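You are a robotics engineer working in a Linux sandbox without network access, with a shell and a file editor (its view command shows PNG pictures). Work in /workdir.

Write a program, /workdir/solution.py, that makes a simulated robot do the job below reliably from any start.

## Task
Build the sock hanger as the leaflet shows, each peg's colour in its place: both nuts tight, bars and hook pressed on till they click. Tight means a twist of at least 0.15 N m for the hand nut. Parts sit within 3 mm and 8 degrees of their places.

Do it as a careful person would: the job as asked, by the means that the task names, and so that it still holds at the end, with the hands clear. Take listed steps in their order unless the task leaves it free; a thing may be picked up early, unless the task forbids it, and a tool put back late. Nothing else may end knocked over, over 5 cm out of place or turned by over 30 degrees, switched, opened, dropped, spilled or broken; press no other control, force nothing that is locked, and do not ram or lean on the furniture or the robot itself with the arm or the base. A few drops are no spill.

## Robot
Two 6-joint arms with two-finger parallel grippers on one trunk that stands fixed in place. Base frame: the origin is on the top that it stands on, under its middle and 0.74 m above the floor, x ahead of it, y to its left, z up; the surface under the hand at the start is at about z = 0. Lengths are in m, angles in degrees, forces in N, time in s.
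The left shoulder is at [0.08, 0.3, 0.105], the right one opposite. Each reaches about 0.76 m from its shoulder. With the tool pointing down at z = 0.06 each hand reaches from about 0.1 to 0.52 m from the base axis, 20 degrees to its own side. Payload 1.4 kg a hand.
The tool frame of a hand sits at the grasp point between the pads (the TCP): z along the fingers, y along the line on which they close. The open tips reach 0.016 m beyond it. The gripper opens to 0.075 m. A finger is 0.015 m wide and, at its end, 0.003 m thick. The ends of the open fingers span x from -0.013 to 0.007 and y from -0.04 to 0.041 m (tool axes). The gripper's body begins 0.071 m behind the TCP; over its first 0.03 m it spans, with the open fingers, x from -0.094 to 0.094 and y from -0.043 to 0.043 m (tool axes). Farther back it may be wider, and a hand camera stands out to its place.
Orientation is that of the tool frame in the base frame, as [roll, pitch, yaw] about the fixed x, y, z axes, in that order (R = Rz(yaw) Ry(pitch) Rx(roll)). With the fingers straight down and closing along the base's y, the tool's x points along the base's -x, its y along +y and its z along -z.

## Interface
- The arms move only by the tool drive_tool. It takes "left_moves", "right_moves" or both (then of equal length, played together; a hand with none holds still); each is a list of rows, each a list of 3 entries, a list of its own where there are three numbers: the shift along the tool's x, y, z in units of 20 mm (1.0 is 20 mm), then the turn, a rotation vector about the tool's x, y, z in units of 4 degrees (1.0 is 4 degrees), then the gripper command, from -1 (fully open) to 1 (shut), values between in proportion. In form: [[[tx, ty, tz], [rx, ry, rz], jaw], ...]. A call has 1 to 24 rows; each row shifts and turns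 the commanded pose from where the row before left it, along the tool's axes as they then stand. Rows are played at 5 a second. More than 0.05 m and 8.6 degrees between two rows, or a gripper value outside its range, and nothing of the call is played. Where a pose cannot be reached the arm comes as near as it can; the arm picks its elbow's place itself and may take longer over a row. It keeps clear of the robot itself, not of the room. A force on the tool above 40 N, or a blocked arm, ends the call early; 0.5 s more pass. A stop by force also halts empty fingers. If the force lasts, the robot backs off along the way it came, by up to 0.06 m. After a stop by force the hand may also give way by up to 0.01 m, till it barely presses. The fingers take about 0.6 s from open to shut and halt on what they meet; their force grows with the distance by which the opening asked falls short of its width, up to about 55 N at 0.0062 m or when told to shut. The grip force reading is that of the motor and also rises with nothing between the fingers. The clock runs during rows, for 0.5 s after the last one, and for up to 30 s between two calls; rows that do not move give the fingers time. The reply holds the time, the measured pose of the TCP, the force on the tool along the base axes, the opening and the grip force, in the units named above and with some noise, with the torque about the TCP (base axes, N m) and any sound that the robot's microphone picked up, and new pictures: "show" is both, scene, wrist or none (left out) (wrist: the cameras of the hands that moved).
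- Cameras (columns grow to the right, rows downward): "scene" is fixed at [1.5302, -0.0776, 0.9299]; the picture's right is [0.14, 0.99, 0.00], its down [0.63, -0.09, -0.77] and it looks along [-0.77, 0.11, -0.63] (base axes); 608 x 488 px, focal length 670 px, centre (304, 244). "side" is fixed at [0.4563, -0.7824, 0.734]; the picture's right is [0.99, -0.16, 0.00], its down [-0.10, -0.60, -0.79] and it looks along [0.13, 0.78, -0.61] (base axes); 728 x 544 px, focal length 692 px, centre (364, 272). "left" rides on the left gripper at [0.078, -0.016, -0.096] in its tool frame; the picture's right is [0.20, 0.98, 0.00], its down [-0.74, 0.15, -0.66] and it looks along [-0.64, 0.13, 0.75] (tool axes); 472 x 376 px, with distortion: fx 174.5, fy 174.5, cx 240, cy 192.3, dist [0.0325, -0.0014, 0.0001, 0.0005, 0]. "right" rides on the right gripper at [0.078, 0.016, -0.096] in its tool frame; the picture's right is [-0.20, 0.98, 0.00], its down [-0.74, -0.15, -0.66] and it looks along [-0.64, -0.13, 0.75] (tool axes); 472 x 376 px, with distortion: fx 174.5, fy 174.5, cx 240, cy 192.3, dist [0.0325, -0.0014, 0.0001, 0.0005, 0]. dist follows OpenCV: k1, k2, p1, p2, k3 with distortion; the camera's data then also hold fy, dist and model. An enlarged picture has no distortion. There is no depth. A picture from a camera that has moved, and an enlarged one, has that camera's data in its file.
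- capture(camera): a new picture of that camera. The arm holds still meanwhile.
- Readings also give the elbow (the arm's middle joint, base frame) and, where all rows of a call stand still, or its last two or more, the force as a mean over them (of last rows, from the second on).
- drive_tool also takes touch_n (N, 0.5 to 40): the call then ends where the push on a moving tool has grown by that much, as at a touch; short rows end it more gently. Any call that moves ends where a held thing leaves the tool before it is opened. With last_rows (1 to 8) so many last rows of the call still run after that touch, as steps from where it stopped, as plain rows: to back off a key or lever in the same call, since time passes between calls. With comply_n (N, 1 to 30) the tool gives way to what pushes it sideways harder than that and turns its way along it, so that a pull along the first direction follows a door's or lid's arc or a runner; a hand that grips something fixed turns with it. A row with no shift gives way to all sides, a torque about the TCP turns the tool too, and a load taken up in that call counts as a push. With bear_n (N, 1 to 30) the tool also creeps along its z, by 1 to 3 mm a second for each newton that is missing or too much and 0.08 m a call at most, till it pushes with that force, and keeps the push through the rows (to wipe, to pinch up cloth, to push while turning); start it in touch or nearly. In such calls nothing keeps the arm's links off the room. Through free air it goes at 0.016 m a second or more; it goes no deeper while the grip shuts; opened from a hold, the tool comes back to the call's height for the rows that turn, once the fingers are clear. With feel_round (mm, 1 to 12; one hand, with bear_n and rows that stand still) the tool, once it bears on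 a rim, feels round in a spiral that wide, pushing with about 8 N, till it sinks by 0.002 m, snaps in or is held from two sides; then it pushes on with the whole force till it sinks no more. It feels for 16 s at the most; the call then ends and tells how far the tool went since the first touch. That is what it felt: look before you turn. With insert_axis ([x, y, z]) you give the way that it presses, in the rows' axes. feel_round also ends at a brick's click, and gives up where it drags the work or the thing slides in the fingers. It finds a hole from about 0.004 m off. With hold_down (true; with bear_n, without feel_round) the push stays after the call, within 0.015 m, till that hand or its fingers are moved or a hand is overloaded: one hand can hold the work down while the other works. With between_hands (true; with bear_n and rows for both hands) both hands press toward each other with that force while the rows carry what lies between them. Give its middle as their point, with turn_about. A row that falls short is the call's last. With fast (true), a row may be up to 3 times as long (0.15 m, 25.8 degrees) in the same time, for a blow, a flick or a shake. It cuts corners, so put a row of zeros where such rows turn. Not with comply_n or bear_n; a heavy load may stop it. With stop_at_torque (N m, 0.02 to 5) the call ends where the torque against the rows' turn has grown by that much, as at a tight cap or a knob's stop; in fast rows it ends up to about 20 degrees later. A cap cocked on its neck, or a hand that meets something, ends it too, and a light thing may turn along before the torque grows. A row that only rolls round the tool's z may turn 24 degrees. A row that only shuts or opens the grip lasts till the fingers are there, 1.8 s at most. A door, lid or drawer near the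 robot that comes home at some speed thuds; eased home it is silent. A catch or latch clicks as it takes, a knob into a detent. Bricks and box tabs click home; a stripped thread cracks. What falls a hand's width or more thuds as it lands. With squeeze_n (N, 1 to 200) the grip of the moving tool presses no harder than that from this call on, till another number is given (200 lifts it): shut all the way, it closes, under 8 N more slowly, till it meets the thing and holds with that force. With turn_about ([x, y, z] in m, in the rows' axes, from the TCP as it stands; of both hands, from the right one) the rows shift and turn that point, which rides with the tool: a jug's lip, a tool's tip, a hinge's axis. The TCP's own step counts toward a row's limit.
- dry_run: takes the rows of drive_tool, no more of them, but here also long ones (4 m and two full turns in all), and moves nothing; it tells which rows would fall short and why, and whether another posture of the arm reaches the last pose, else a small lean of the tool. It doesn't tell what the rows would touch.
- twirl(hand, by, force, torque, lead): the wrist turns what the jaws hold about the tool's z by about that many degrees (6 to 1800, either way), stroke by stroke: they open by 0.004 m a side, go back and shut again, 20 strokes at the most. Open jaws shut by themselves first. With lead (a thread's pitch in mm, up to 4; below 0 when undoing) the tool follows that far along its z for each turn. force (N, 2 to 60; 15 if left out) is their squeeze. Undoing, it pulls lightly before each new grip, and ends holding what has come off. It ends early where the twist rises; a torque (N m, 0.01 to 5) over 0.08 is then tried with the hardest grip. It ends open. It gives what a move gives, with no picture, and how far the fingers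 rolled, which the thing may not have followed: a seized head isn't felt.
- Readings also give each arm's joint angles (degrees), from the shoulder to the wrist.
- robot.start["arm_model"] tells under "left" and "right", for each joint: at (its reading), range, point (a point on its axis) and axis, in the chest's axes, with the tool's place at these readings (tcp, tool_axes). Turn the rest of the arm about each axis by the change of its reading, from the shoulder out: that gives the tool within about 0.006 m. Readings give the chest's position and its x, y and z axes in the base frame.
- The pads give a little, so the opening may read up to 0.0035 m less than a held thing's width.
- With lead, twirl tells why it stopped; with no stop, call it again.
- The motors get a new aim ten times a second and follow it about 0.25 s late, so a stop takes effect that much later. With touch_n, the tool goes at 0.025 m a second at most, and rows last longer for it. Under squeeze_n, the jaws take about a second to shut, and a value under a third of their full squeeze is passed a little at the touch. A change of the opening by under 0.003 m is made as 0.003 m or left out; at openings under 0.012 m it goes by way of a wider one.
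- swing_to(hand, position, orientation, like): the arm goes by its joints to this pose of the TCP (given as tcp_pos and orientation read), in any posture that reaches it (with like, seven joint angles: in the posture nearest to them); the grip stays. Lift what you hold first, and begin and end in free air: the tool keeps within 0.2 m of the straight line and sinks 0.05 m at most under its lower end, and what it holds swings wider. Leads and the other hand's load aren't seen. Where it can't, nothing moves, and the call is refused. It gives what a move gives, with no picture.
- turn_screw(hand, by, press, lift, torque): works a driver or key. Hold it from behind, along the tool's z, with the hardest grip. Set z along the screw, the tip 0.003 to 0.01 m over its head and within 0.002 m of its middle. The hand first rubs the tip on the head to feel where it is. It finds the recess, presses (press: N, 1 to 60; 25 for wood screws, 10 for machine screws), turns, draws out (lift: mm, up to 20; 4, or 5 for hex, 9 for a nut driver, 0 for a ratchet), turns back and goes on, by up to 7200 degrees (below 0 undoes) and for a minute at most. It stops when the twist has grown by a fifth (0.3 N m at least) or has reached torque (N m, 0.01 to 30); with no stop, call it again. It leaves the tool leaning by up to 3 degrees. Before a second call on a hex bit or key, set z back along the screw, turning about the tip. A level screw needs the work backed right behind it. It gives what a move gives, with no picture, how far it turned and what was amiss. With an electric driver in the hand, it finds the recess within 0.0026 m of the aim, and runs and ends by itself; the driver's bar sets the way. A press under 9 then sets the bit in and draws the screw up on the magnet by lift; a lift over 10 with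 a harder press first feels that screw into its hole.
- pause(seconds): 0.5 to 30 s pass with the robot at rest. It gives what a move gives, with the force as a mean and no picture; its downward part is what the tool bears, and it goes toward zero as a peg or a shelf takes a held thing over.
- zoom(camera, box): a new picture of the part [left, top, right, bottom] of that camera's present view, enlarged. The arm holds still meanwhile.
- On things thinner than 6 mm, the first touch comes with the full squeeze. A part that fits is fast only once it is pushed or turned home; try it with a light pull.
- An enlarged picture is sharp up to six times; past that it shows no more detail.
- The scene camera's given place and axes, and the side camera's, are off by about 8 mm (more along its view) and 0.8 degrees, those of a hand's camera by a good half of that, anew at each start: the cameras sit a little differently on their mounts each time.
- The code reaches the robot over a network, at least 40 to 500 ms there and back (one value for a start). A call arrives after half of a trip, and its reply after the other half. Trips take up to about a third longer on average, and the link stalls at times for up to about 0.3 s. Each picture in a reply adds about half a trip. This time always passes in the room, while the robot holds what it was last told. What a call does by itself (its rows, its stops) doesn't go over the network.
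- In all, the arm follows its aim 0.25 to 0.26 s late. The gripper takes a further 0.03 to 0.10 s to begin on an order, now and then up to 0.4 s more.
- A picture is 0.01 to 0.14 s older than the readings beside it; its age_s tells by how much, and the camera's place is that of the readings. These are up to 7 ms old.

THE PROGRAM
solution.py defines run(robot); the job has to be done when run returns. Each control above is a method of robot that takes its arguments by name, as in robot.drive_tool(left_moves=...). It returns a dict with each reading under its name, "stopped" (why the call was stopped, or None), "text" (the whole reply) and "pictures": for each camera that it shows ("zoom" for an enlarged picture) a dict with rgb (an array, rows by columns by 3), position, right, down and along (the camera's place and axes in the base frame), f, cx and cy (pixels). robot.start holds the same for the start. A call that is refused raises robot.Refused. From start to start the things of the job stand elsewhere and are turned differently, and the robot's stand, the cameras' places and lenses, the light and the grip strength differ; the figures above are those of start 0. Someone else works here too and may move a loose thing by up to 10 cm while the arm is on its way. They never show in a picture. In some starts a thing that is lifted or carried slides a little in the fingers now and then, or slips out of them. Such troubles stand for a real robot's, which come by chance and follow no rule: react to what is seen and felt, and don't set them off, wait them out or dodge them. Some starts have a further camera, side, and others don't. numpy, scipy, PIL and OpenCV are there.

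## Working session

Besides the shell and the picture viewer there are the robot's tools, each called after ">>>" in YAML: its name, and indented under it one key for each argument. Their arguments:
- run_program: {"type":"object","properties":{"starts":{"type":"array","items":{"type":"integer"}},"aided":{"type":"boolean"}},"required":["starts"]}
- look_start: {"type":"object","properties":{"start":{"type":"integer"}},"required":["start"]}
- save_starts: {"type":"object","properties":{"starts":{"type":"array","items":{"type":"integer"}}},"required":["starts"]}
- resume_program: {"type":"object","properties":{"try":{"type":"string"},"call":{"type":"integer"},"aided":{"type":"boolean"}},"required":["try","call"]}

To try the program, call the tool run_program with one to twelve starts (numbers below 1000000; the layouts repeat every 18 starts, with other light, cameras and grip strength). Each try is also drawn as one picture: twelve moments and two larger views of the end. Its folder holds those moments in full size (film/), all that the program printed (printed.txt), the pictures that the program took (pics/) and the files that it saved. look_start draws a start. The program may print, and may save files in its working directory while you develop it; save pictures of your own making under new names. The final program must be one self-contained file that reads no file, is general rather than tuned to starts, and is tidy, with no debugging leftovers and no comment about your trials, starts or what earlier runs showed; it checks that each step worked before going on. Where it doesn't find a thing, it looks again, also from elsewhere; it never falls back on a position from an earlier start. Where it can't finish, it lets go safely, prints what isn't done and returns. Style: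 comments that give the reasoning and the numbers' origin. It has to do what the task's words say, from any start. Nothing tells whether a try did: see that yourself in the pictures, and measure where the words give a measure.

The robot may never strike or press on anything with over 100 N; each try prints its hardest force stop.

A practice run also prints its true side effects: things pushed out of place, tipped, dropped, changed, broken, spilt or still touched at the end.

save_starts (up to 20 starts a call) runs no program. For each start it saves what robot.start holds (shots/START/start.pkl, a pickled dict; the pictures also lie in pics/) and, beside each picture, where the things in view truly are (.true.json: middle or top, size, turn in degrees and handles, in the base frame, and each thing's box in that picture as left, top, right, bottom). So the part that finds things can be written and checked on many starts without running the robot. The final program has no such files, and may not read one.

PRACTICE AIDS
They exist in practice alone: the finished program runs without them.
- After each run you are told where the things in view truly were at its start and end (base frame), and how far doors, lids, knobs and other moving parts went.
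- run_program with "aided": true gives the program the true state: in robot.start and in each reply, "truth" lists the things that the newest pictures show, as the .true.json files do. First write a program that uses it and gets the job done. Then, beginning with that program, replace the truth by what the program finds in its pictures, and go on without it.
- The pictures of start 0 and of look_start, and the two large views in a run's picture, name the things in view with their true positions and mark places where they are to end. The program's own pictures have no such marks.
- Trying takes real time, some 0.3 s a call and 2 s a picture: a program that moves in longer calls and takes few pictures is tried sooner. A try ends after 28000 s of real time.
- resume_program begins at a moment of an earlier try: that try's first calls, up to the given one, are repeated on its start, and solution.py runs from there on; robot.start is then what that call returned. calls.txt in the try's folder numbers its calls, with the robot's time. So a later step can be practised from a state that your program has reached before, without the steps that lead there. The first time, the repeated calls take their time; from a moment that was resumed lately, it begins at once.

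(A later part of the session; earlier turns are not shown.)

```bash
cd /workdir; cat src/10_math.py src/20_shape.py src/30_vision.py
```

```text
import itertools
import math

import cv2
import numpy as np
from scipy.linalg import block_diag
from scipy.spatial.transform import Rotation

MM = 0.001
DEG = math.pi / 180
UP = np.array([0.0, 0.0, 1.0])


# ---------------------------------------------------------------- poses

def pose(rot=None, pos=None):
    out = np.eye(4)
    if rot is not None:
        out[:3, :3] = rot
    if pos is not None:
        out[:3, 3] = pos
    return out


def shift(x=0.0, y=0.0, z=0.0):
    return pose(pos=(x, y, z))


def inv(T):
    return pose(T[:3, :3].T, -T[:3, :3].T @ T[:3, 3])


def apply(T, points):
    return np.asarray(points, float) @ T[:3, :3].T + T[:3, 3]


def rot_exp(vector):
    return cv2.Rodrigues(np.asarray(vector, float))[0]


def rot_log(rot):
    return Rotation.from_matrix(rot).as_rotvec()


def rot_x(angle):
    return rot_exp((angle, 0, 0))


def rot_y(angle):
    return rot_exp((0, angle, 0))


def rot_z(angle):
    return rot_exp((0, 0, angle))


def step_pose(T, step):
    """T shifted by step[:3] and turned by step[3:], both along its own axes."""
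    return T @ pose(rot_exp(step[3:]), step[:3])


def pose_step(A, B):
    """The step that step_pose needs to get from A to B."""
    D = inv(A) @ B
    return np.r_[D[:3, 3], rot_log(D[:3, :3])]


def blend(A, B, part):
    return step_pose(A, part * pose_step(A, B))


def yaw_of(T):
    return math.atan2(T[1, 0], T[0, 0])


def lean_of(T):
    return math.acos(min(1.0, T[2, 2]))


def wrap(angle, period=2 * math.pi):
    return (angle + period / 2) % period - period / 2


def unit(vectors):
    return vectors / np.maximum(np.linalg.norm(vectors, axis=-1, keepdims=True), 1e-12)


def spread(shift_mm, turn_deg):
    """Covariance of a pose from standard deviations (one number, or one per axis)."""
    return np.diag(np.r_[np.broadcast_to(shift_mm, 3) * MM, np.broadcast_to(turn_deg, 3) * DEG] ** 2)


# ---------------------------------------------------------------- shapes

# Surface colours as the cameras show them in even light (RGB).
PAINT = {'mat': (68, 68, 76), 'table': (195, 192, 184), 'white': (215, 215, 218),
         'teal': (45, 145, 145), 'wood': (165, 122, 72), 'orange': (210, 112, 40),
         'brass': (170, 135, 40), 'grey': (120, 125, 138), 'blue': (40, 95, 190),
         'yellow': (195, 168, 40), 'red': (180, 42, 46), 'black': (26, 26, 27),
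         'steel': (105, 105, 108), 'hole': (35, 25, 20), 'paper': (205, 203, 200),
         'clear': (0, 0, 0)}  # clear things are in the arms' way, but hide nothing
PAINTS = list(PAINT)


class Solid:
    """A convex piece between two like polygons, with its edges rounded by `r`.
    `lines` says which edges are looked for in pictures: all, the outline or none."""

    def __init__(self, low, high, paint, r=0.0, lines='all'):
        low, high = np.asarray(low, float), np.asarray(high, float)
        n, nxt = len(low), np.roll(np.arange(len(low)), -1)
        self.corners = np.r_[low, high]
        middle = self.corners.mean(0)
        normals = unit(np.r_[np.cross(high[nxt] - low, high - low[nxt]),
                             [np.cross(ring - middle, ring[nxt] - middle).sum(0) for ring in (low, high)]])
        centres = np.r_[(low + low[nxt] + high + high[nxt]) / 4, [low.mean(0), high.mean(0)]]
        normals *= np.sign(np.sum(normals * (centres - middle), 1))[:, None]
        self.planes = np.c_[normals, (self.corners @ normals.T).max(0) + r]
        sides = normals[:n]
        self.a, self.b = np.r_[low, high, low[nxt]], np.r_[low[nxt], high[nxt], high[nxt]]
        self.n1 = np.r_[sides, sides, sides]
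        self.n2 = np.r_[np.tile(normals[n], (n, 1)), np.tile(normals[n + 1], (n, 1)), sides[nxt]]
        self.ball = np.r_[middle, np.linalg.norm(self.corners - middle, axis=1).max() + r]
        self.paint, self.r, self.lines = PAINTS.index(paint), r, lines


def oblong(x, y, z):
    return [(x[0], y[0], z), (x[1], y[0], z), (x[1], y[1], z), (x[0], y[1], z)]


def about(middle, width):
    return middle - width / 2, middle + width / 2


def box(x, y, z, paint, r=0.0, lines='all'):
    """A box over the given ranges (mm)."""
    x, y, z = (np.array([min(span) + r, max(span) - r]) * MM for span in (x, y, z))
    return Solid(oblong(x, y, z[0]), oblong(x, y, z[1]), paint, r * MM, lines)


def taper(x0, y0, z0, x1, y1, z1, paint, lines='all'):
    """A piece that runs from one oblong to another (mm)."""
    return Solid(np.array(oblong(x0, y0, z0)) * MM, np.array(oblong(x1, y1, z1)) * MM, paint, 0.0, lines)


def rod(a, b, radius, paint, end_radius=None, sides=20, lines='all'):
    """A round piece from point a to point b (mm)."""
    a, b = np.array(a, float), np.array(b, float)
    axis = unit(b - a)
    e1 = unit(np.cross(axis, (0.0, 1.0, 0.0) if abs(axis[1]) < 0.9 else (1.0, 0.0, 0.0)))
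    angles = np.arange(sides) * 2 * math.pi / sides
    ring = np.outer(np.cos(angles), e1) + np.outer(np.sin(angles), np.cross(axis, e1))
    ring *= 2 / (1 + math.cos(math.pi / sides))
    return Solid((a + radius * ring) * MM, (b + (end_radius or radius) * ring) * MM, paint, 0.0, lines)


class Shape:
    """Solids gathered into arrays, for casting rays, measuring gaps and drawing edges."""

    def __init__(self, solids):
        self.solids = solids
        most = max(len(s.planes) for s in solids)
        self.planes = np.array([s.planes[np.arange(most) % len(s.planes)] for s in solids])
        self.balls = np.array([s.ball for s in solids])
        self.paints = np.array([s.paint for s in solids])
        self.a, self.b, self.n1, self.n2 = (np.concatenate([getattr(s, key) for s in solids])
                                            for key in ('a', 'b', 'n1', 'n2'))
        self.owner = np.concatenate([np.full(len(s.a), i) for i, s in enumerate(solids)])
        self.r = np.array([s.r for s in solids])[self.owner]
        lines = np.array([s.lines for s in solids])[self.owner]
        self.drawn = lines != 'none'
        self.sharp = (lines == 'all') & (np.sum(self.n1 * self.n2, 1) < math.cos(35 * DEG))
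        self.corners = np.concatenate([s.corners for s in solids])
        self.low, self.high = self.corners.min(0) - self.r.max(), self.corners.max(0) + self.r.max()
        self.middle, self.radius = (self.low + self.high) / 2, np.linalg.norm(self.high - self.low) / 2

    def cast(self, origin, rays, skip=None):
        """Distance to, and paint of, the first solid on each unit ray (inf and -1 for none)."""
        to_ball = self.balls[:, :3] - origin
        along = rays @ to_ball.T
        near = (np.sum(to_ball ** 2, 1) - along ** 2 < self.balls[:, 3] ** 2) & (along > -self.balls[:, 3])
        near &= self.paints != PAINTS.index('clear')
        if skip is not None:
            near[np.arange(len(rays)), skip] = False
        ray, solid = np.nonzero(near)
        room = (self.planes[:, :, 3] - self.planes[:, :, :3] @ origin)[solid]
        rate = np.einsum('kpi,ki->kp', self.planes[solid, :, :3], rays[ray])
        at = room / np.where(np.abs(rate) < 1e-9, 1e-9, rate)
        enter = np.where(rate <= -1e-9, at, -np.inf).max(1)
        hit = (enter < np.where(rate > -1e-9, at, np.inf).min(1)) & (enter > 0)
        order = np.argsort(-enter[hit])
        distance, paint = np.full(len(rays), np.inf), np.full(len(rays), -1)
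        distance[ray[hit][order]] = enter[hit][order]
        paint[ray[hit][order]] = self.paints[solid[hit][order]]
        return distance, paint

    def gap(self, points, reach=0.05):
        """Distance of each point from the shape, somewhat short near corners; `reach` at most."""
        flat = points.reshape(-1, 3)
        out = np.full(len(flat), reach)
        close = np.nonzero(np.all((flat > self.low - reach) & (flat < self.high + reach), 1))[0]
        flat = flat[close].T
        for solid in self.solids if len(close) else ():
            out[close] = np.minimum(out[close], (solid.planes[:, :3] @ flat - solid.planes[:, 3:]).max(0))
        return out.reshape(points.shape[:-1])

    def skin(self, spacing):
        """Points on the surface, about `spacing` apart, the corners among them."""
        points = []
        for solid in self.solids:
            low, high = np.split(solid.corners, 2)
            count = int(np.linalg.norm(high - low, axis=1).max() / spacing) + 2
            rings = [low + t * (high - low) for t in np.linspace(0, 1, count)]
            for cap in (low, high):
                count = int(np.linalg.norm(cap - cap.mean(0), axis=1).max() / spacing) + 2
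                rings += [cap.mean(0) + t * (cap - cap.mean(0)) for t in np.linspace(0, 1, count)[:-1]]
            for ring in rings:
                for a, b in zip(ring, np.roll(ring, 1, 0)):
                    points.append(np.linspace(a, b, int(np.linalg.norm(b - a) / spacing) + 1, endpoint=False))
        points = np.concatenate(points)
        points = points[np.argsort(-np.linalg.norm(points - self.middle, axis=1))]
        points = points[self.gap(points) > -self.r.max() - 0.5 * MM]
        return points[np.unique(np.floor(points / (0.8 * spacing)), axis=0, return_index=True)[1]]


# ---------------------------------------------------------------- fitting shapes to pictures

class Frame:
    """A pose that is known only so well (cov), perhaps riding on another frame."""

    def __init__(self, T, cov=None, parent=None, shape=None, name=''):
        self.T, self.cov, self.parent, self.shape, self.name = T, cov, parent, shape, name

    def world(self):
        return self.T if self.parent is None else self.parent.world() @ self.T

    def chain(self):
        return [self] + (self.parent.chain() if self.parent else [])


def colour_features(rgb):
    """Log brightness and two chroma values; shading changes only the first."""
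    rgb = np.asarray(rgb, np.float32) + 14  # the offset keeps the grain of dark areas small
    total = rgb.sum(-1)
    return np.stack([0.5 * np.log(total), 2.2 * (rgb[..., 0] - rgb[..., 2]) / total,
                     1.3 * (2 * rgb[..., 1] - rgb[..., 0] - rgb[..., 2]) / total], -1)


PAINT_FEATURES = colour_features(list(PAINT.values()))


def camera_pose(picture):
    axes = np.array([picture['right'], picture['down'], picture['along']], float).T
    return pose(Rotation.from_matrix(axes).as_matrix(), picture['position'])


class View:
    """A picture without distortion, and the frame of the camera that took it."""

    def __init__(self, picture, eye):
        self.rgb, self.eye = np.asarray(picture['rgb']), eye
        self.f, self.centre = picture['f'], np.array([picture['cx'], picture['cy']]) - 0.5
        self.size = np.array(self.rgb.shape[1::-1])
        self.blurred, self.shades = {}, []

    def features(self, blur):
        if blur not in self.blurred:
            self.blurred[blur] = colour_features(cv2.GaussianBlur(self.rgb.astype(np.float32), (0, 0), blur))
        return self.blurred[blur]

    def pixels(self, points):
        local = apply(inv(self.eye.world()), points)
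        return self.centre + self.f * local[..., :2] / np.maximum(local[..., 2:], 1e-3)

    def rays(self, pixels):
        flat = (np.asarray(pixels, float) - self.centre) / self.f
        return unit(np.concatenate([flat, np.ones_like(flat[..., :1])], -1)) @ self.eye.world()[:3, :3].T

    def shows(self, body):
        """Whether the ball round a body reaches into the picture."""
        x, y, z = apply(inv(self.eye.world()) @ body.world(), body.shape.middle)
        low, high = -self.centre / self.f, (self.size - self.centre) / self.f
        inside = np.r_[(x, y) - low * z, high * z - (x, y)] / np.hypot(1, np.r_[low, high])
        return min(inside.min(), z) > -body.shape.radius

    def on_level(self, pixels, height):
        rays, origin = self.rays(pixels), self.eye.world()[:3, 3]
        return origin + rays * (height - origin[2]) / rays[..., 2:]


def first_hits(bodies, origin, rays, own=None, skip=None):
    distance, paint = np.full(len(rays), np.inf), np.full(len(rays), -1)
    for body in bodies:
        T = body.world()
        start = (origin - T[:3, 3]) @ T[:3, :3]
        to_middle = T[:3, :3] @ (body.shape.middle - start)
        beside = to_middle @ to_middle - np.maximum(rays @ to_middle, 0) ** 2
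        near = np.nonzero(beside < body.shape.radius ** 2)[0]
        if len(near):
            d, p = body.shape.cast(start, rays[near] @ T[:3, :3], skip[near] if body is own else None)
            paint[near], distance[near] = np.where(d < distance[near], p, paint[near]), np.minimum(d, distance[near])
    return distance, paint


class Outline:
    """Points along those edges of a body that a view should show, with the colour step
    that is to be expected across each."""

    def __init__(self, view, body, scene, spacing):
        self.view, self.body = view, body
        shape, to_body = body.shape, inv(body.world()) @ view.eye.world()
        eye, to_cam = to_body[:3, 3], inv(to_body)
        sight = (shape.a + shape.b) / 2 - eye
        front1, front2 = np.sum(shape.n1 * sight, 1) < 0, np.sum(shape.n2 * sight, 1) < 0
        edges = np.nonzero(shape.drawn & ((front1 != front2) | (front1 & shape.sharp)))[0]
        a, b = apply(to_cam, shape.a[edges]), apply(to_cam, shape.b[edges])

        # Cut the edges to the field of view, then space the points evenly in the picture.
        low, high = (4 - view.centre) / view.f, (view.size - 5 - view.centre) / view.f
        walls = np.array([[1, 0, -low[0]], [-1, 0, high[0]], [0, 1, -low[1]], [0, -1, high[1]], [0, 0, 1]]).T
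        room_a, room_b = (p @ walls - [0, 0, 0, 0, 0.015] for p in (a, b))
        cut = room_a / np.where(room_a == room_b, 1e-12, room_a - room_b)
        t0, t1 = np.where(room_a < 0, cut, 0).max(1), np.where(room_b < 0, cut, 1).min(1)
        keep = (t0 < t1) & ~((room_a < 0) & (room_b < 0)).any(1)
        edges, a, b, t0, t1 = edges[keep], a[keep], b[keep], t0[keep], t1[keep]
        a, b = a + t0[:, None] * (b - a), a + t1[:, None] * (b - a)
        length = view.f * np.linalg.norm(a[:, :2] / a[:, 2:] - b[:, :2] / b[:, 2:], axis=1)
        count = np.floor(length / spacing + (edges * 0.618) % 1).astype(int)
        which = np.repeat(np.arange(len(edges)), count)
        s = (np.arange(len(which)) - np.repeat(np.cumsum(count) - count, count) + 0.5) / count[which]
        s = s * a[which, 2] / (s * a[which, 2] + (1 - s) * b[which, 2])
        edge, t = edges[which], t0[which] + s * (t1 - t0)[which]

        # A rounded edge shows where the line of sight grazes it; a crease shows at its crest.
        run = shape.b[edge] - shape.a[edge]
        core = shape.a[edge] + t[:, None] * run
        crest = unit(shape.n1[edge] + shape.n2[edge])
        out = unit(np.cross(run, core - eye))
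        out *= np.where(np.sum(out * crest, 1) < 0, -1, 1)[:, None]
        rim = (front1 != front2)[edge]
        bulge = np.where(rim[:, None], out, crest)
        local = core + shape.r[edge, None] * bulge
        sight = (local - eye) @ body.world()[:3, :3].T
        distance = np.linalg.norm(sight, axis=1)
        behind, paint = first_hits(scene, view.eye.world()[:3, 3], unit(sight), body, shape.owner[edge])
        own = shape.paints[shape.owner[edge]]
        slack = 0.8 * MM + 1.5 * shape.r[edge]
        seen = (behind > distance - slack) & ~((behind < distance + slack) & (paint == own))

        # Shading can reverse a small step in brightness, but hardly a large one, nor one in hue.
        step = np.where((rim & (paint >= 0))[:, None], PAINT_FEATURES[paint] - PAINT_FEATURES[own], 0)
        step[:, 1:] = np.where((rim & (paint < 0))[:, None], -PAINT_FEATURES[own, 1:], step[:, 1:])
        hued = np.linalg.norm(step[:, 1:], axis=1) > 0.3
        step[:, 0] *= np.where(hued, 0.2, np.abs(step[:, 0]) > 0.3)
        step[~hued, 1:] = 0
        self.step = unit(step)[seen]
        self.plain = (rim & (paint != own))[seen]
        self.local, self.edge, self.t, self.bulge = local[seen], edge[seen], t[seen], bulge[seen]
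        normal = (out @ to_cam[:3, :3].T)[seen]
        self.normal = unit(normal[:, :2])
        self.start = view.pixels(apply(body.world(), self.local))

    def offsets(self):
        """How far each point lies outside the place where it was drawn (pixels)."""
        return np.sum((self.view.pixels(apply(self.body.world(), self.local)) - self.start) * self.normal, 1)

    def gradient(self):
        """The change of the offsets as the points move along the base axes."""
        eye = self.view.eye.world()
        cam = apply(inv(eye) @ self.body.world(), self.local)
        rate = np.c_[self.normal, -np.sum(self.normal * cam[:, :2], 1) / cam[:, 2]] * self.view.f / cam[:, 2:]
        return rate @ eye[:3, :3].T

    def jacobian(self, free):
        points, rate = apply(self.body.world(), self.local), self.gradient()
        out = np.zeros((len(points), 6 * len(free)))
        for i, frame in enumerate(free):
            sign = (frame in self.body.chain()) - (frame in self.view.eye.chain())
            if sign:
                T = frame.world()
                out[:, 6 * i:6 * i + 6] = sign * np.c_[rate @ T[:3, :3], np.cross(points - T[:3, 3], rate) @ T[:3, :3]]
        return out

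    def profile(self, steps, pitch, blur):
        """How much the picture looks like each point's edge, at `steps` places to either side."""
        along = np.arange(-steps - 1, steps + 2) * pitch
        total = 0
        for aside in (-1.5, 0.0, 1.5):
            at = (self.start + aside * pitch * self.normal[:, ::-1] * (1, -1))[:, None] + along[:, None] * self.normal[:, None]
            total = total + cv2.remap(self.view.features(blur), at.astype(np.float32), None, cv2.INTER_LINEAR,
                                      borderMode=cv2.BORDER_REPLICATE)
        slope = (total[:, 2:] - total[:, :-2]) * (blur + 0.7) / (6 * pitch)
        size = np.linalg.norm(slope, axis=2)
        agree = np.einsum('nsk,nk->ns', slope, self.step)
        known = self.step.any(1)[:, None]
        return np.where(known, np.clip(agree, 0, None) * 0.6 + 0.4 * size * (agree > 0), 0.6 * size)


def edge_score(strength):
    return strength / (strength + 0.04)  # a slope of 0.04 is a faint edge, some four times the grain


def edge_peaks(strength, pitch, most=4):
    """Places (pixels) and strengths of the best few edges in each profile."""
    mid, before, after = strength[:, 1:-1], strength[:, :-2], strength[:, 2:]
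    peak = np.where((mid > before) & (mid >= after) & (mid > 0.012), mid, 0)
    best = np.argsort(-peak, 1)[:, :most]
    mid, before, after, peak = (np.take_along_axis(v, best, 1) for v in (mid, before, after, peak))
    fine = 0.5 * (before - after) / np.minimum(before - 2 * mid + after, -1e-9)
    return (best + 1 - strength.shape[1] // 2 + np.clip(fine, -0.5, 0.5)) * pitch, peak


class Fit:
    """Moves the free frames, within their uncertainty, till the bodies' edges lie on edges
    in the views. `scene` is all that can hide them or lie behind them."""

    NOISE = 1.2  # pixels; more than an edge's scatter, since neighbouring points err alike

    def __init__(self, views, bodies, scene, free):
        self.views, self.bodies, self.scene, self.free = views, bodies, scene, free
        self.priors = [frame.T.copy() for frame in free]
        self.prior_cov = np.zeros((6 * len(free),) * 2)
        for i, frame in enumerate(free):
            self.prior_cov[6 * i:6 * i + 6, 6 * i:6 * i + 6] = frame.cov
        self.prior_info = np.linalg.inv(self.prior_cov)
        self.cov, self.outlines, self.matched = self.prior_cov, [], {}
        self.random = np.random.default_rng(0)

    def draw(self, spacing):
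        drawn = []
        for view in self.views:
            scene = [body for body in self.scene + view.shades if view.shows(body)]
            drawn += [Outline(view, body, scene, spacing) for body in self.bodies if body in scene]
        self.outlines = [o for o in drawn if len(o.local)]
        return bool(self.outlines)

    def strayed(self):
        return np.concatenate([pose_step(prior, frame.T) for prior, frame in zip(self.priors, self.free)])

    def move(self, step):
        for i, frame in enumerate(self.free):
            frame.T = step_pose(frame.T, step[6 * i:6 * i + 6])

    def jacobian(self):
        return np.concatenate([o.jacobian(self.free) for o in self.outlines])

    def search(self, scale):
        """Tries many poses at random and closes in on the best; this gets past wrong edges
        that would trap the refinement. Returns how widely it looked (pixels)."""
        if not self.draw(9):
            return 0.0
        J, cov = self.jacobian(), self.prior_cov * scale ** 2
        width = float(np.clip(3 * np.percentile(np.sqrt(np.sum(J @ cov * J, 1)), 80), 4, 90))
        pitch = max(1.0, width / 24)
        steps = int(width / pitch) + 2
        strength = np.concatenate([o.profile(steps, pitch, round(max(1.0, 0.7 * pitch), 1)) for o in self.outlines])
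        some = self.random.permutation(len(J))[:500]
        J, score = (J[some] / pitch).astype(np.float32), edge_score(strength[some]).astype(np.float32)
        score -= score.mean(1, keepdims=True)
        score[:, [0, -1]] = 0
        mean, strayed, rows = np.zeros(len(cov)), self.strayed(), np.arange(len(J)) * score.shape[1]
        for soften in (3.0, 2.2, 1.6, 1.2, 0.9, 0.6, 0.4):
            soft = cv2.GaussianBlur(score, (2 * int(3 * soften) + 3, 1), soften).ravel()
            trials = mean + self.random.standard_normal((1200, len(cov))) @ np.linalg.cholesky(cov).T
            at = np.clip(trials.astype(np.float32) @ J.T + steps + 0.5, 0, 2 * steps).astype(np.int32)
            far = np.sum((trials + strayed) @ self.prior_info * (trials + strayed), 1)
            best = trials[np.argsort(0.1 * far - soft[at + rows].sum(1))[:40]]
            mean, cov = best[:15].mean(0), 1.2 * np.cov(best.T) + 0.08 * cov
        self.move(mean)
        return width

    def refine(self, widths):
        """Least squares on the nearest likely edges, with an ever narrower idea of near."""
        if not self.draw(6):
            return
        steps = int(2.5 * widths[0]) + 2
        place, strength = edge_peaks(np.concatenate([o.profile(steps, 1.0, 0.9) for o in self.outlines]), 1.0)
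        merit = edge_score(strength) * np.sqrt(strength / np.maximum(strength[:, :1], 1e-9))
        rows = np.arange(len(place))
        for width in widths:
            J = self.jacobian()
            miss = place - np.concatenate([o.offsets() for o in self.outlines])[:, None]
            likely = merit * np.exp(-0.5 * (miss / width) ** 2)
            pick = likely.argmax(1)
            miss, weight = miss[rows, pick], likely[rows, pick] / self.NOISE ** 2
            self.cov = np.linalg.inv(J.T * weight @ J + self.prior_info)
            self.move(self.cov @ (J.T @ (weight * miss) - self.prior_info @ self.strayed()))
        self.miss, self.weight = miss, weight
        found = np.split((np.abs(miss) < 1.5) & (strength[rows, pick] > 0.02),
                         np.cumsum([len(o.local) for o in self.outlines])[:-1])
        self.matched = {(o.view, o.body): hit[o.plain] for o, hit in zip(self.outlines, found)}

    def solve(self, search=True):
        scale = 1.0
        while search and self.search(scale) > 14 and scale > 0.05:
            scale *= 0.35
        self.refine((4, 3, 2.5, 2))
        self.refine((2, 1.5, 1.2, 1, 1))
        return self

    def support(self, body=None, view=None):
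        """Which share of the expected outline was found, and how many points that is of."""
        hits = [hit for (v, b), hit in self.matched.items() if body in (None, b) and view in (None, v)]
        hits = np.concatenate(hits) if hits else np.zeros(0)
        return (float(hits.mean()) if len(hits) else 0.0), len(hits)

    def cov_of(self, frame):
        i = 6 * self.free.index(frame)
        return self.cov[i:i + 6, i:i + 6]

    def undo(self):
        for frame, prior in zip(self.free, self.priors):
            frame.T = prior.copy()
```

```bash
cd /workdir; cat src/40_kinematics.py src/50_things.py
```

```text
# ---------------------------------------------------------------- kinematics

# Link lengths (m), worked out from the joint axes in arm_model.
SHOULDER, UPPER_ARM, FOREARM, WRIST = 0.02, 0.264, 0.25224, 0.0739
FOREARM_BEND = 13.76 * DEG
TCP_FROM_WRIST = np.array([0.044, 0.0, 0.1664])


def turns(axis, angles):
    """Rotation matrices about x, y or z (0, 1, 2) for an array of angles."""
    out = np.zeros(np.shape(angles) + (3, 3))
    i, j = (axis + 1) % 3, (axis + 2) % 3
    out[..., axis, axis] = 1
    out[..., i, i] = out[..., j, j] = np.cos(angles)
    out[..., j, i], out[..., i, j] = np.sin(angles), -np.sin(angles)
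    return out


def poses(rot, pos):
    rot, pos = np.asarray(rot), np.asarray(pos, float)
    out = np.zeros(np.broadcast_shapes(rot.shape[:-2], pos.shape[:-1]) + (4, 4))
    out[..., :3, :3], out[..., :3, 3], out[..., 3, 3] = rot, pos, 1
    return out


def pointing(heading, tilt, roll=0.0):
    """Tool axes for fingers that lean out of the vertical by `tilt`, toward `heading`."""
    return turns(2, heading) @ turns(1, np.pi - np.asarray(tilt)) @ turns(2, roll)


class Kinematics:
    """Joint vectors hold the six real joints (radians): swing, shoulder, elbow, wrist pitch,
    wrist yaw and roll, signed alike for both arms. All methods take batches."""

    REAL = [0, 1, 3, 4, 5, 6]
    ZERO = np.array([0, 0, 0, 0, 90, 0])

    def __init__(self, model, chest):
        mirror = np.sign(model['axis'][0][2])
        self.signs = np.array([mirror, 1, 1, 1, mirror, mirror])
        self.base = np.add(chest, [*model['point'][0][:2], model['point'][1][2]]).round(3)
        self.low, self.high = np.sort([self.from_reading(side) for side in np.transpose(model['range'])], 0)

    def from_reading(self, angles):
        return (np.asarray(angles, float)[self.REAL] - self.ZERO) * self.signs * DEG

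    def to_reading(self, q):
        return np.insert(q / DEG * self.signs + self.ZERO, 2, 0.0).tolist()

    def chain(self, q):
        """The tool's pose, a point on each joint's axis, and each axis."""
        q = np.moveaxis(np.asarray(q, float), -1, 0)
        swing = turns(2, q[0])
        links = [swing @ turns(1, a) for a in (q[1], q[1] + q[2] - FOREARM_BEND, q[1] + q[2] + q[3])]
        points = [self.base + 0 * swing[..., 0], self.base + SHOULDER * swing[..., 0]]
        for link, length in zip(links, (UPPER_ARM, FOREARM, WRIST)):
            points.append(points[-1] + length * link[..., 2])
        rot = links[2] @ turns(0, q[4]) @ turns(2, q[5])
        axes = [swing[..., 2]] + 3 * [swing[..., 1]] + [links[2][..., 0], rot[..., 2]]
        return poses(rot, points[-1] + rot @ TCP_FROM_WRIST), np.stack(points + points[-1:], -2), np.stack(axes, -2)

    def tool(self, q):
        return self.chain(q)[0]

    def jacobian(self, q, point=None):
        """Shift of a point on the tool (the TCP if left out) and turn, per radian of each joint."""
        T, points, axes = self.chain(q)
        return np.r_[np.cross(axes, (T[:3, 3] if point is None else point) - points).T, axes.T]

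    def joints(self, T):
        """The elbow-up posture for a tool pose; NaN where the arm is too short."""
        rot = T[..., :3, :3]
        wrist = T[..., :3, 3] - rot @ TCP_FROM_WRIST - self.base
        swing = np.arctan2(wrist[..., 1], wrist[..., 0])
        rot = turns(2, -swing) @ rot
        pitch = np.arctan2(rot[..., 0, 2], rot[..., 2, 2]) % (2 * math.pi)
        yaw, roll = -np.arcsin(np.clip(rot[..., 1, 2], -1, 1)), np.arctan2(rot[..., 1, 0], rot[..., 1, 1])
        out = np.hypot(wrist[..., 0], wrist[..., 1]) - SHOULDER - WRIST * np.sin(pitch)
        up = wrist[..., 2] - WRIST * np.cos(pitch)
        cosine = (out ** 2 + up ** 2 - UPPER_ARM ** 2 - FOREARM ** 2) / (2 * UPPER_ARM * FOREARM)
        bend = np.arccos(np.where(np.abs(cosine) < 1, cosine, np.nan))
        shoulder = np.arctan2(out, up) - np.arctan2(FOREARM * np.sin(bend), UPPER_ARM + FOREARM * np.cos(bend))
        elbow = bend + FOREARM_BEND
        return np.stack([swing, shoulder, elbow, pitch - shoulder - elbow, yaw, roll], -1)

    def margin(self, q):
        """How far the nearest joint is from its stop, a straight elbow counted as one (radians)."""
        room = np.minimum(np.minimum(q - self.low, self.high - q).min(-1), q[..., 2] - FOREARM_BEND - 12 * DEG)
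        return np.nan_to_num(room, nan=-1.0)


# ---------------------------------------------------------------- the things and the hand

# All sizes are in mm, measured on enlarged pictures. In the frames of the tray (the mat with
# its wooden holders) and of the spine, x runs along the spine, from the racks to the rails.
SPINE_TOP, MAT_TOP, RACK_TOP, RAIL_TOP = 88, 8, 76, 20
TENONS, STUD, SPINE_EYE, BAR_EYE, BEAM = (80, 135), 38, 170.1, 81.8, 14
TENON_HEIGHT, STUD_HEIGHT, PLATE, COLUMN_TOP, POST_TOP = 10, 24, 7, 46, 59
PEG_LENGTH, PEG_HEAD, NUT_HEIGHT = 58, 15, 22
RACK_ROWS, RACK_PITCH = (-228, -272), 46
COLOURS = ('blue', 'yellow', 'red')  # the pegs go by these names


def eye(x, y, z, wall, paint):
    return [box(x, (y[0], y[0] + wall), z, paint, 0.7), box(x, (y[1] - wall, y[1]), z, paint, 0.7),
            box((x[0], x[0] + wall), y, z, paint, 0.7), box((x[1] - wall, x[1]), y, z, paint, 0.7)]


def hole(x, z, radius):
    return rod((x, 0, z - 0.1), (x, 0, z + 0.02), radius, 'hole', lines='outline')


def tray_shape():
    solids = [box(about(0, 740), about(0, 255), (-3, MAT_TOP), 'mat', 3.5),
              box(about(0, 860), (-330, 190), (-5, 0), 'table', lines='none')]
    for side in (-1, 1):
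        block = about(side * 107.5, 16.2)
        solids += [box(block, about(0, 40.2), (MAT_TOP, SPINE_TOP - BEAM), 'wood', 0.5),
                   box(block, (10.35, 20.1), (71, 84), 'wood', 0.5), box(block, (-20.1, -10.35), (71, 84), 'wood', 0.5),
                   box((211.7, 358), about(side * 45, 10.6), (MAT_TOP, RAIL_TOP), 'wood', 0.5)]
        solids += [box(about(x, 20), (side * 118, side * 109.8), (MAT_TOP, 74), 'wood', 0.5) for x in RACK_ROWS]
    return Shape(solids + [box(about(x, 20.2), about(0, 236), (68, RACK_TOP), 'wood', 0.5) for x in RACK_ROWS])


def spine_shape():
    solids = [box(about(0, 323), about(0, 20.6), (-BEAM, 0), 'white', 1.9)]
    for side in (-1, 1):
        solids += eye(about(side * SPINE_EYE, 19.4), about(0, 25.4), (-BEAM, 0), 3.7, 'white')
        x = side * STUD
        solids += [rod((x, 0, 0), (x, 0, 22.2), 2.9, 'brass'), rod((x, 0, 22.2), (x, 0, STUD_HEIGHT), 2.9, 'brass', 2)]
        for x in side * np.array(TENONS):
            solids += [box(about(x, 8), about(0, 8), (-1, 8), 'white', lines='outline'),
                       taper(about(x, 8), about(0, 8), 8, about(x, 6.3), about(0, 6.3), TENON_HEIGHT, 'white')]
    return Shape(solids)


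def bar_shape():
    solids = [box(about(0, 12.9), about(0, 140), (0, BEAM), 'teal', 1.6),
              box(about(0, 17), about(0, 16.3), (0, BEAM), 'teal', 0.7)]
    for side in (-1, 1):
        solids += eye(about(0, 19.7), about(side * BAR_EYE, 25.7), (0, BEAM), 4, 'teal')
    return Shape(solids)


def peg_shape(paint):
    widths = [(17.3, 0), (17.3, 16.7), (11.4, 34.8), (13.15, 42.2), (7.65, PEG_LENGTH)]
    return Shape([box(about(0, 13.7), about(0, 23.6), (0, PEG_HEAD), paint, 1.8)] +
                 [taper(about(0, 10.3), about(0, w0), -z0, about(0, 10.3), about(0, w1), -z1, paint)
                  for (w0, z0), (w1, z1) in zip(widths, widths[1:])])


def nut_shape():
    return Shape([rod((0, 0, 0), (0, 0, 7), 7.1, 'steel'), rod((0, 0, 7), (0, 0, 21), 11, 'orange', sides=24),
                  rod((0, 0, 21), (0, 0, NUT_HEIGHT), 11, 'orange', 10.2, sides=24), hole(0, NUT_HEIGHT, 3)])


def post_shape():
    return Shape([box(about(0, 100), about(0, 22.2), (0, PLATE), 'grey', 0.5),
                  rod((0, 0, PLATE), (0, 0, COLUMN_TOP), 7.5, 'grey'), rod((0, 0, COLUMN_TOP), (0, 0, 57.5), 5, 'grey'),
                  rod((0, 0, 57.5), (0, 0, POST_TOP), 5, 'grey', 4.1), hole(-STUD, PLATE, 3.4), hole(STUD, PLATE, 3.4)])


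def hook_shape():
    bend = [(19.2 * math.cos(a), 0, 58.4 + 19.2 * math.sin(a)) for a in np.linspace(239.5, -21, 11) * DEG]
    wire = [(0, 0, 20.5), (0, 0, 33.2)] + bend
    return Shape([rod((0, 0, 0), (0, 0, 20.5), 11, 'white')] +
                 [rod(a, b, 4, 'white', sides=12, lines='outline') for a, b in zip(wire, wire[1:])])


# The leaflet's frame lies under the middle of its front edge, with y to the reader.
LEAFLET_WIDTH, LEAFLET_SLOPE, LEAFLET_DEPTH, BOARD = 423, 301, 191, 3
LEAFLET_BOARD = pose(rot_x(30 * DEG), (0, 0, 4 * MM))


def leaflet_shape():
    board = box(about(0, LEAFLET_WIDTH), (-BOARD, 0), (0, LEAFLET_SLOPE), 'paper')
    return Shape([Solid(*np.split(apply(LEAFLET_BOARD, board.corners), 2), 'paper', lines='outline'),
                  box(about(0, 420), (-LEAFLET_DEPTH, -3), (0, 4), 'paper', lines='outline'),
                  *(taper(about(x, 3), (-182, -4), 4, about(x, 3), about(-117, 3), 196, 'paper', 'none') for x in (-130, 130))])


SHAPES = {'tray': tray_shape(), 'spine': spine_shape(), 'bar': bar_shape(), 'nut': nut_shape(),
          'post': post_shape(), 'hook': hook_shape(), 'leaflet': leaflet_shape(),
          **{paint: peg_shape(paint) for paint in COLOURS}}
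SKINS = {name: shape.skin(0.03 if name == 'leaflet' else 0.008) for name, shape in SHAPES.items() if name != 'tray'}

# Sections of a finger along the tool's z: z, both ends in x, inner and outer face from the pad.
FINGER = [(13, -5.2, 6, 0.1, 2.1), (11, -7.3, 6.4, 0.2, 2.4), (-3, -19.8, 6.4, 0.4, 4.6),
          (-17, -32.5, 6.6, 1.2, 7.7), (-31, -44.5, 6.5, 2, 13.9), (-45, -61.6, 7, 3.3, 19.6),
          (-58, -95, 5, 4, 28), (-69, -95, 5, 4, 28)]
TIP, FULL_OPENING = 16, 75 * MM  # the tips touch things a little beyond where they are seen to end


def finger_shape(side):
    rings = [np.array(oblong((x0, x1), (side * y0, side * y1), z)) * MM for z, x0, x1, y0, y1 in FINGER]
    return Shape([Solid(a, b, 'black', lines='outline' if b[0, 2] > -50 * MM else 'none')
                  for a, b in zip(rings, rings[1:])])


def palm_shape(mount):
    """The gripper's body, and the camera on its stalk: a 20 mm cube just behind the lens."""
    cube = box(about(0, 21), about(0, 21), about(-15.5, 21), 'black').corners
    return Shape([box((-95, 7), about(0, 90), (-88, -67), 'black', lines='none'),
                  rod((-44, 0, -88), (-44, 0, -195), 28.2, 'black', lines='outline'),
                  rod((-20, 0, -116), apply(mount, cube.mean(0)) / MM, 6, 'black', sides=4, lines='none'),
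                  Solid(*np.split(apply(mount, cube), 2), 'black', lines='none')])


FINGER_SHAPES = {side: finger_shape(side) for side in (-1, 1)}
FINGER_SKINS = {side: np.r_[FINGER_SHAPES[side].skin(11 * MM),
                            np.array([(x, side * y, TIP) for x in (-5, 6) for y in (0, 3)]) * MM] for side in (-1, 1)}

# The arm's three links and its foot as round bars, and the post between the arms.
LINK_RADIUS = 0.046
LINK_SHAPES = [Shape([rod((0, 0, -30), (0, 0, length / MM + 30), LINK_RADIUS / MM, 'white', sides=8, lines='none')])
               for length in (UPPER_ARM, FOREARM, WRIST)]
FOOT_SHAPE = Shape([rod((0, 0, -105), (0, 0, 0), 42, 'black', sides=8, lines='none'),
                    box(about(0, 70.6), about(0, 200), (-105, -103), 'black', lines='outline'),
                    box(about(0, 76), about(0, 204), (-105, -35), 'clear', lines='none')])
TRUNK_SHAPE = Shape([rod((0, 0, z0), (0, 0, z1), r0, 'black', r1, sides=12, lines='none')
                     for z0, z1, r0, r1 in ((0, 50, 51, 51), (50, 115, 46, 27), (115, 900, 22, 22))])
```

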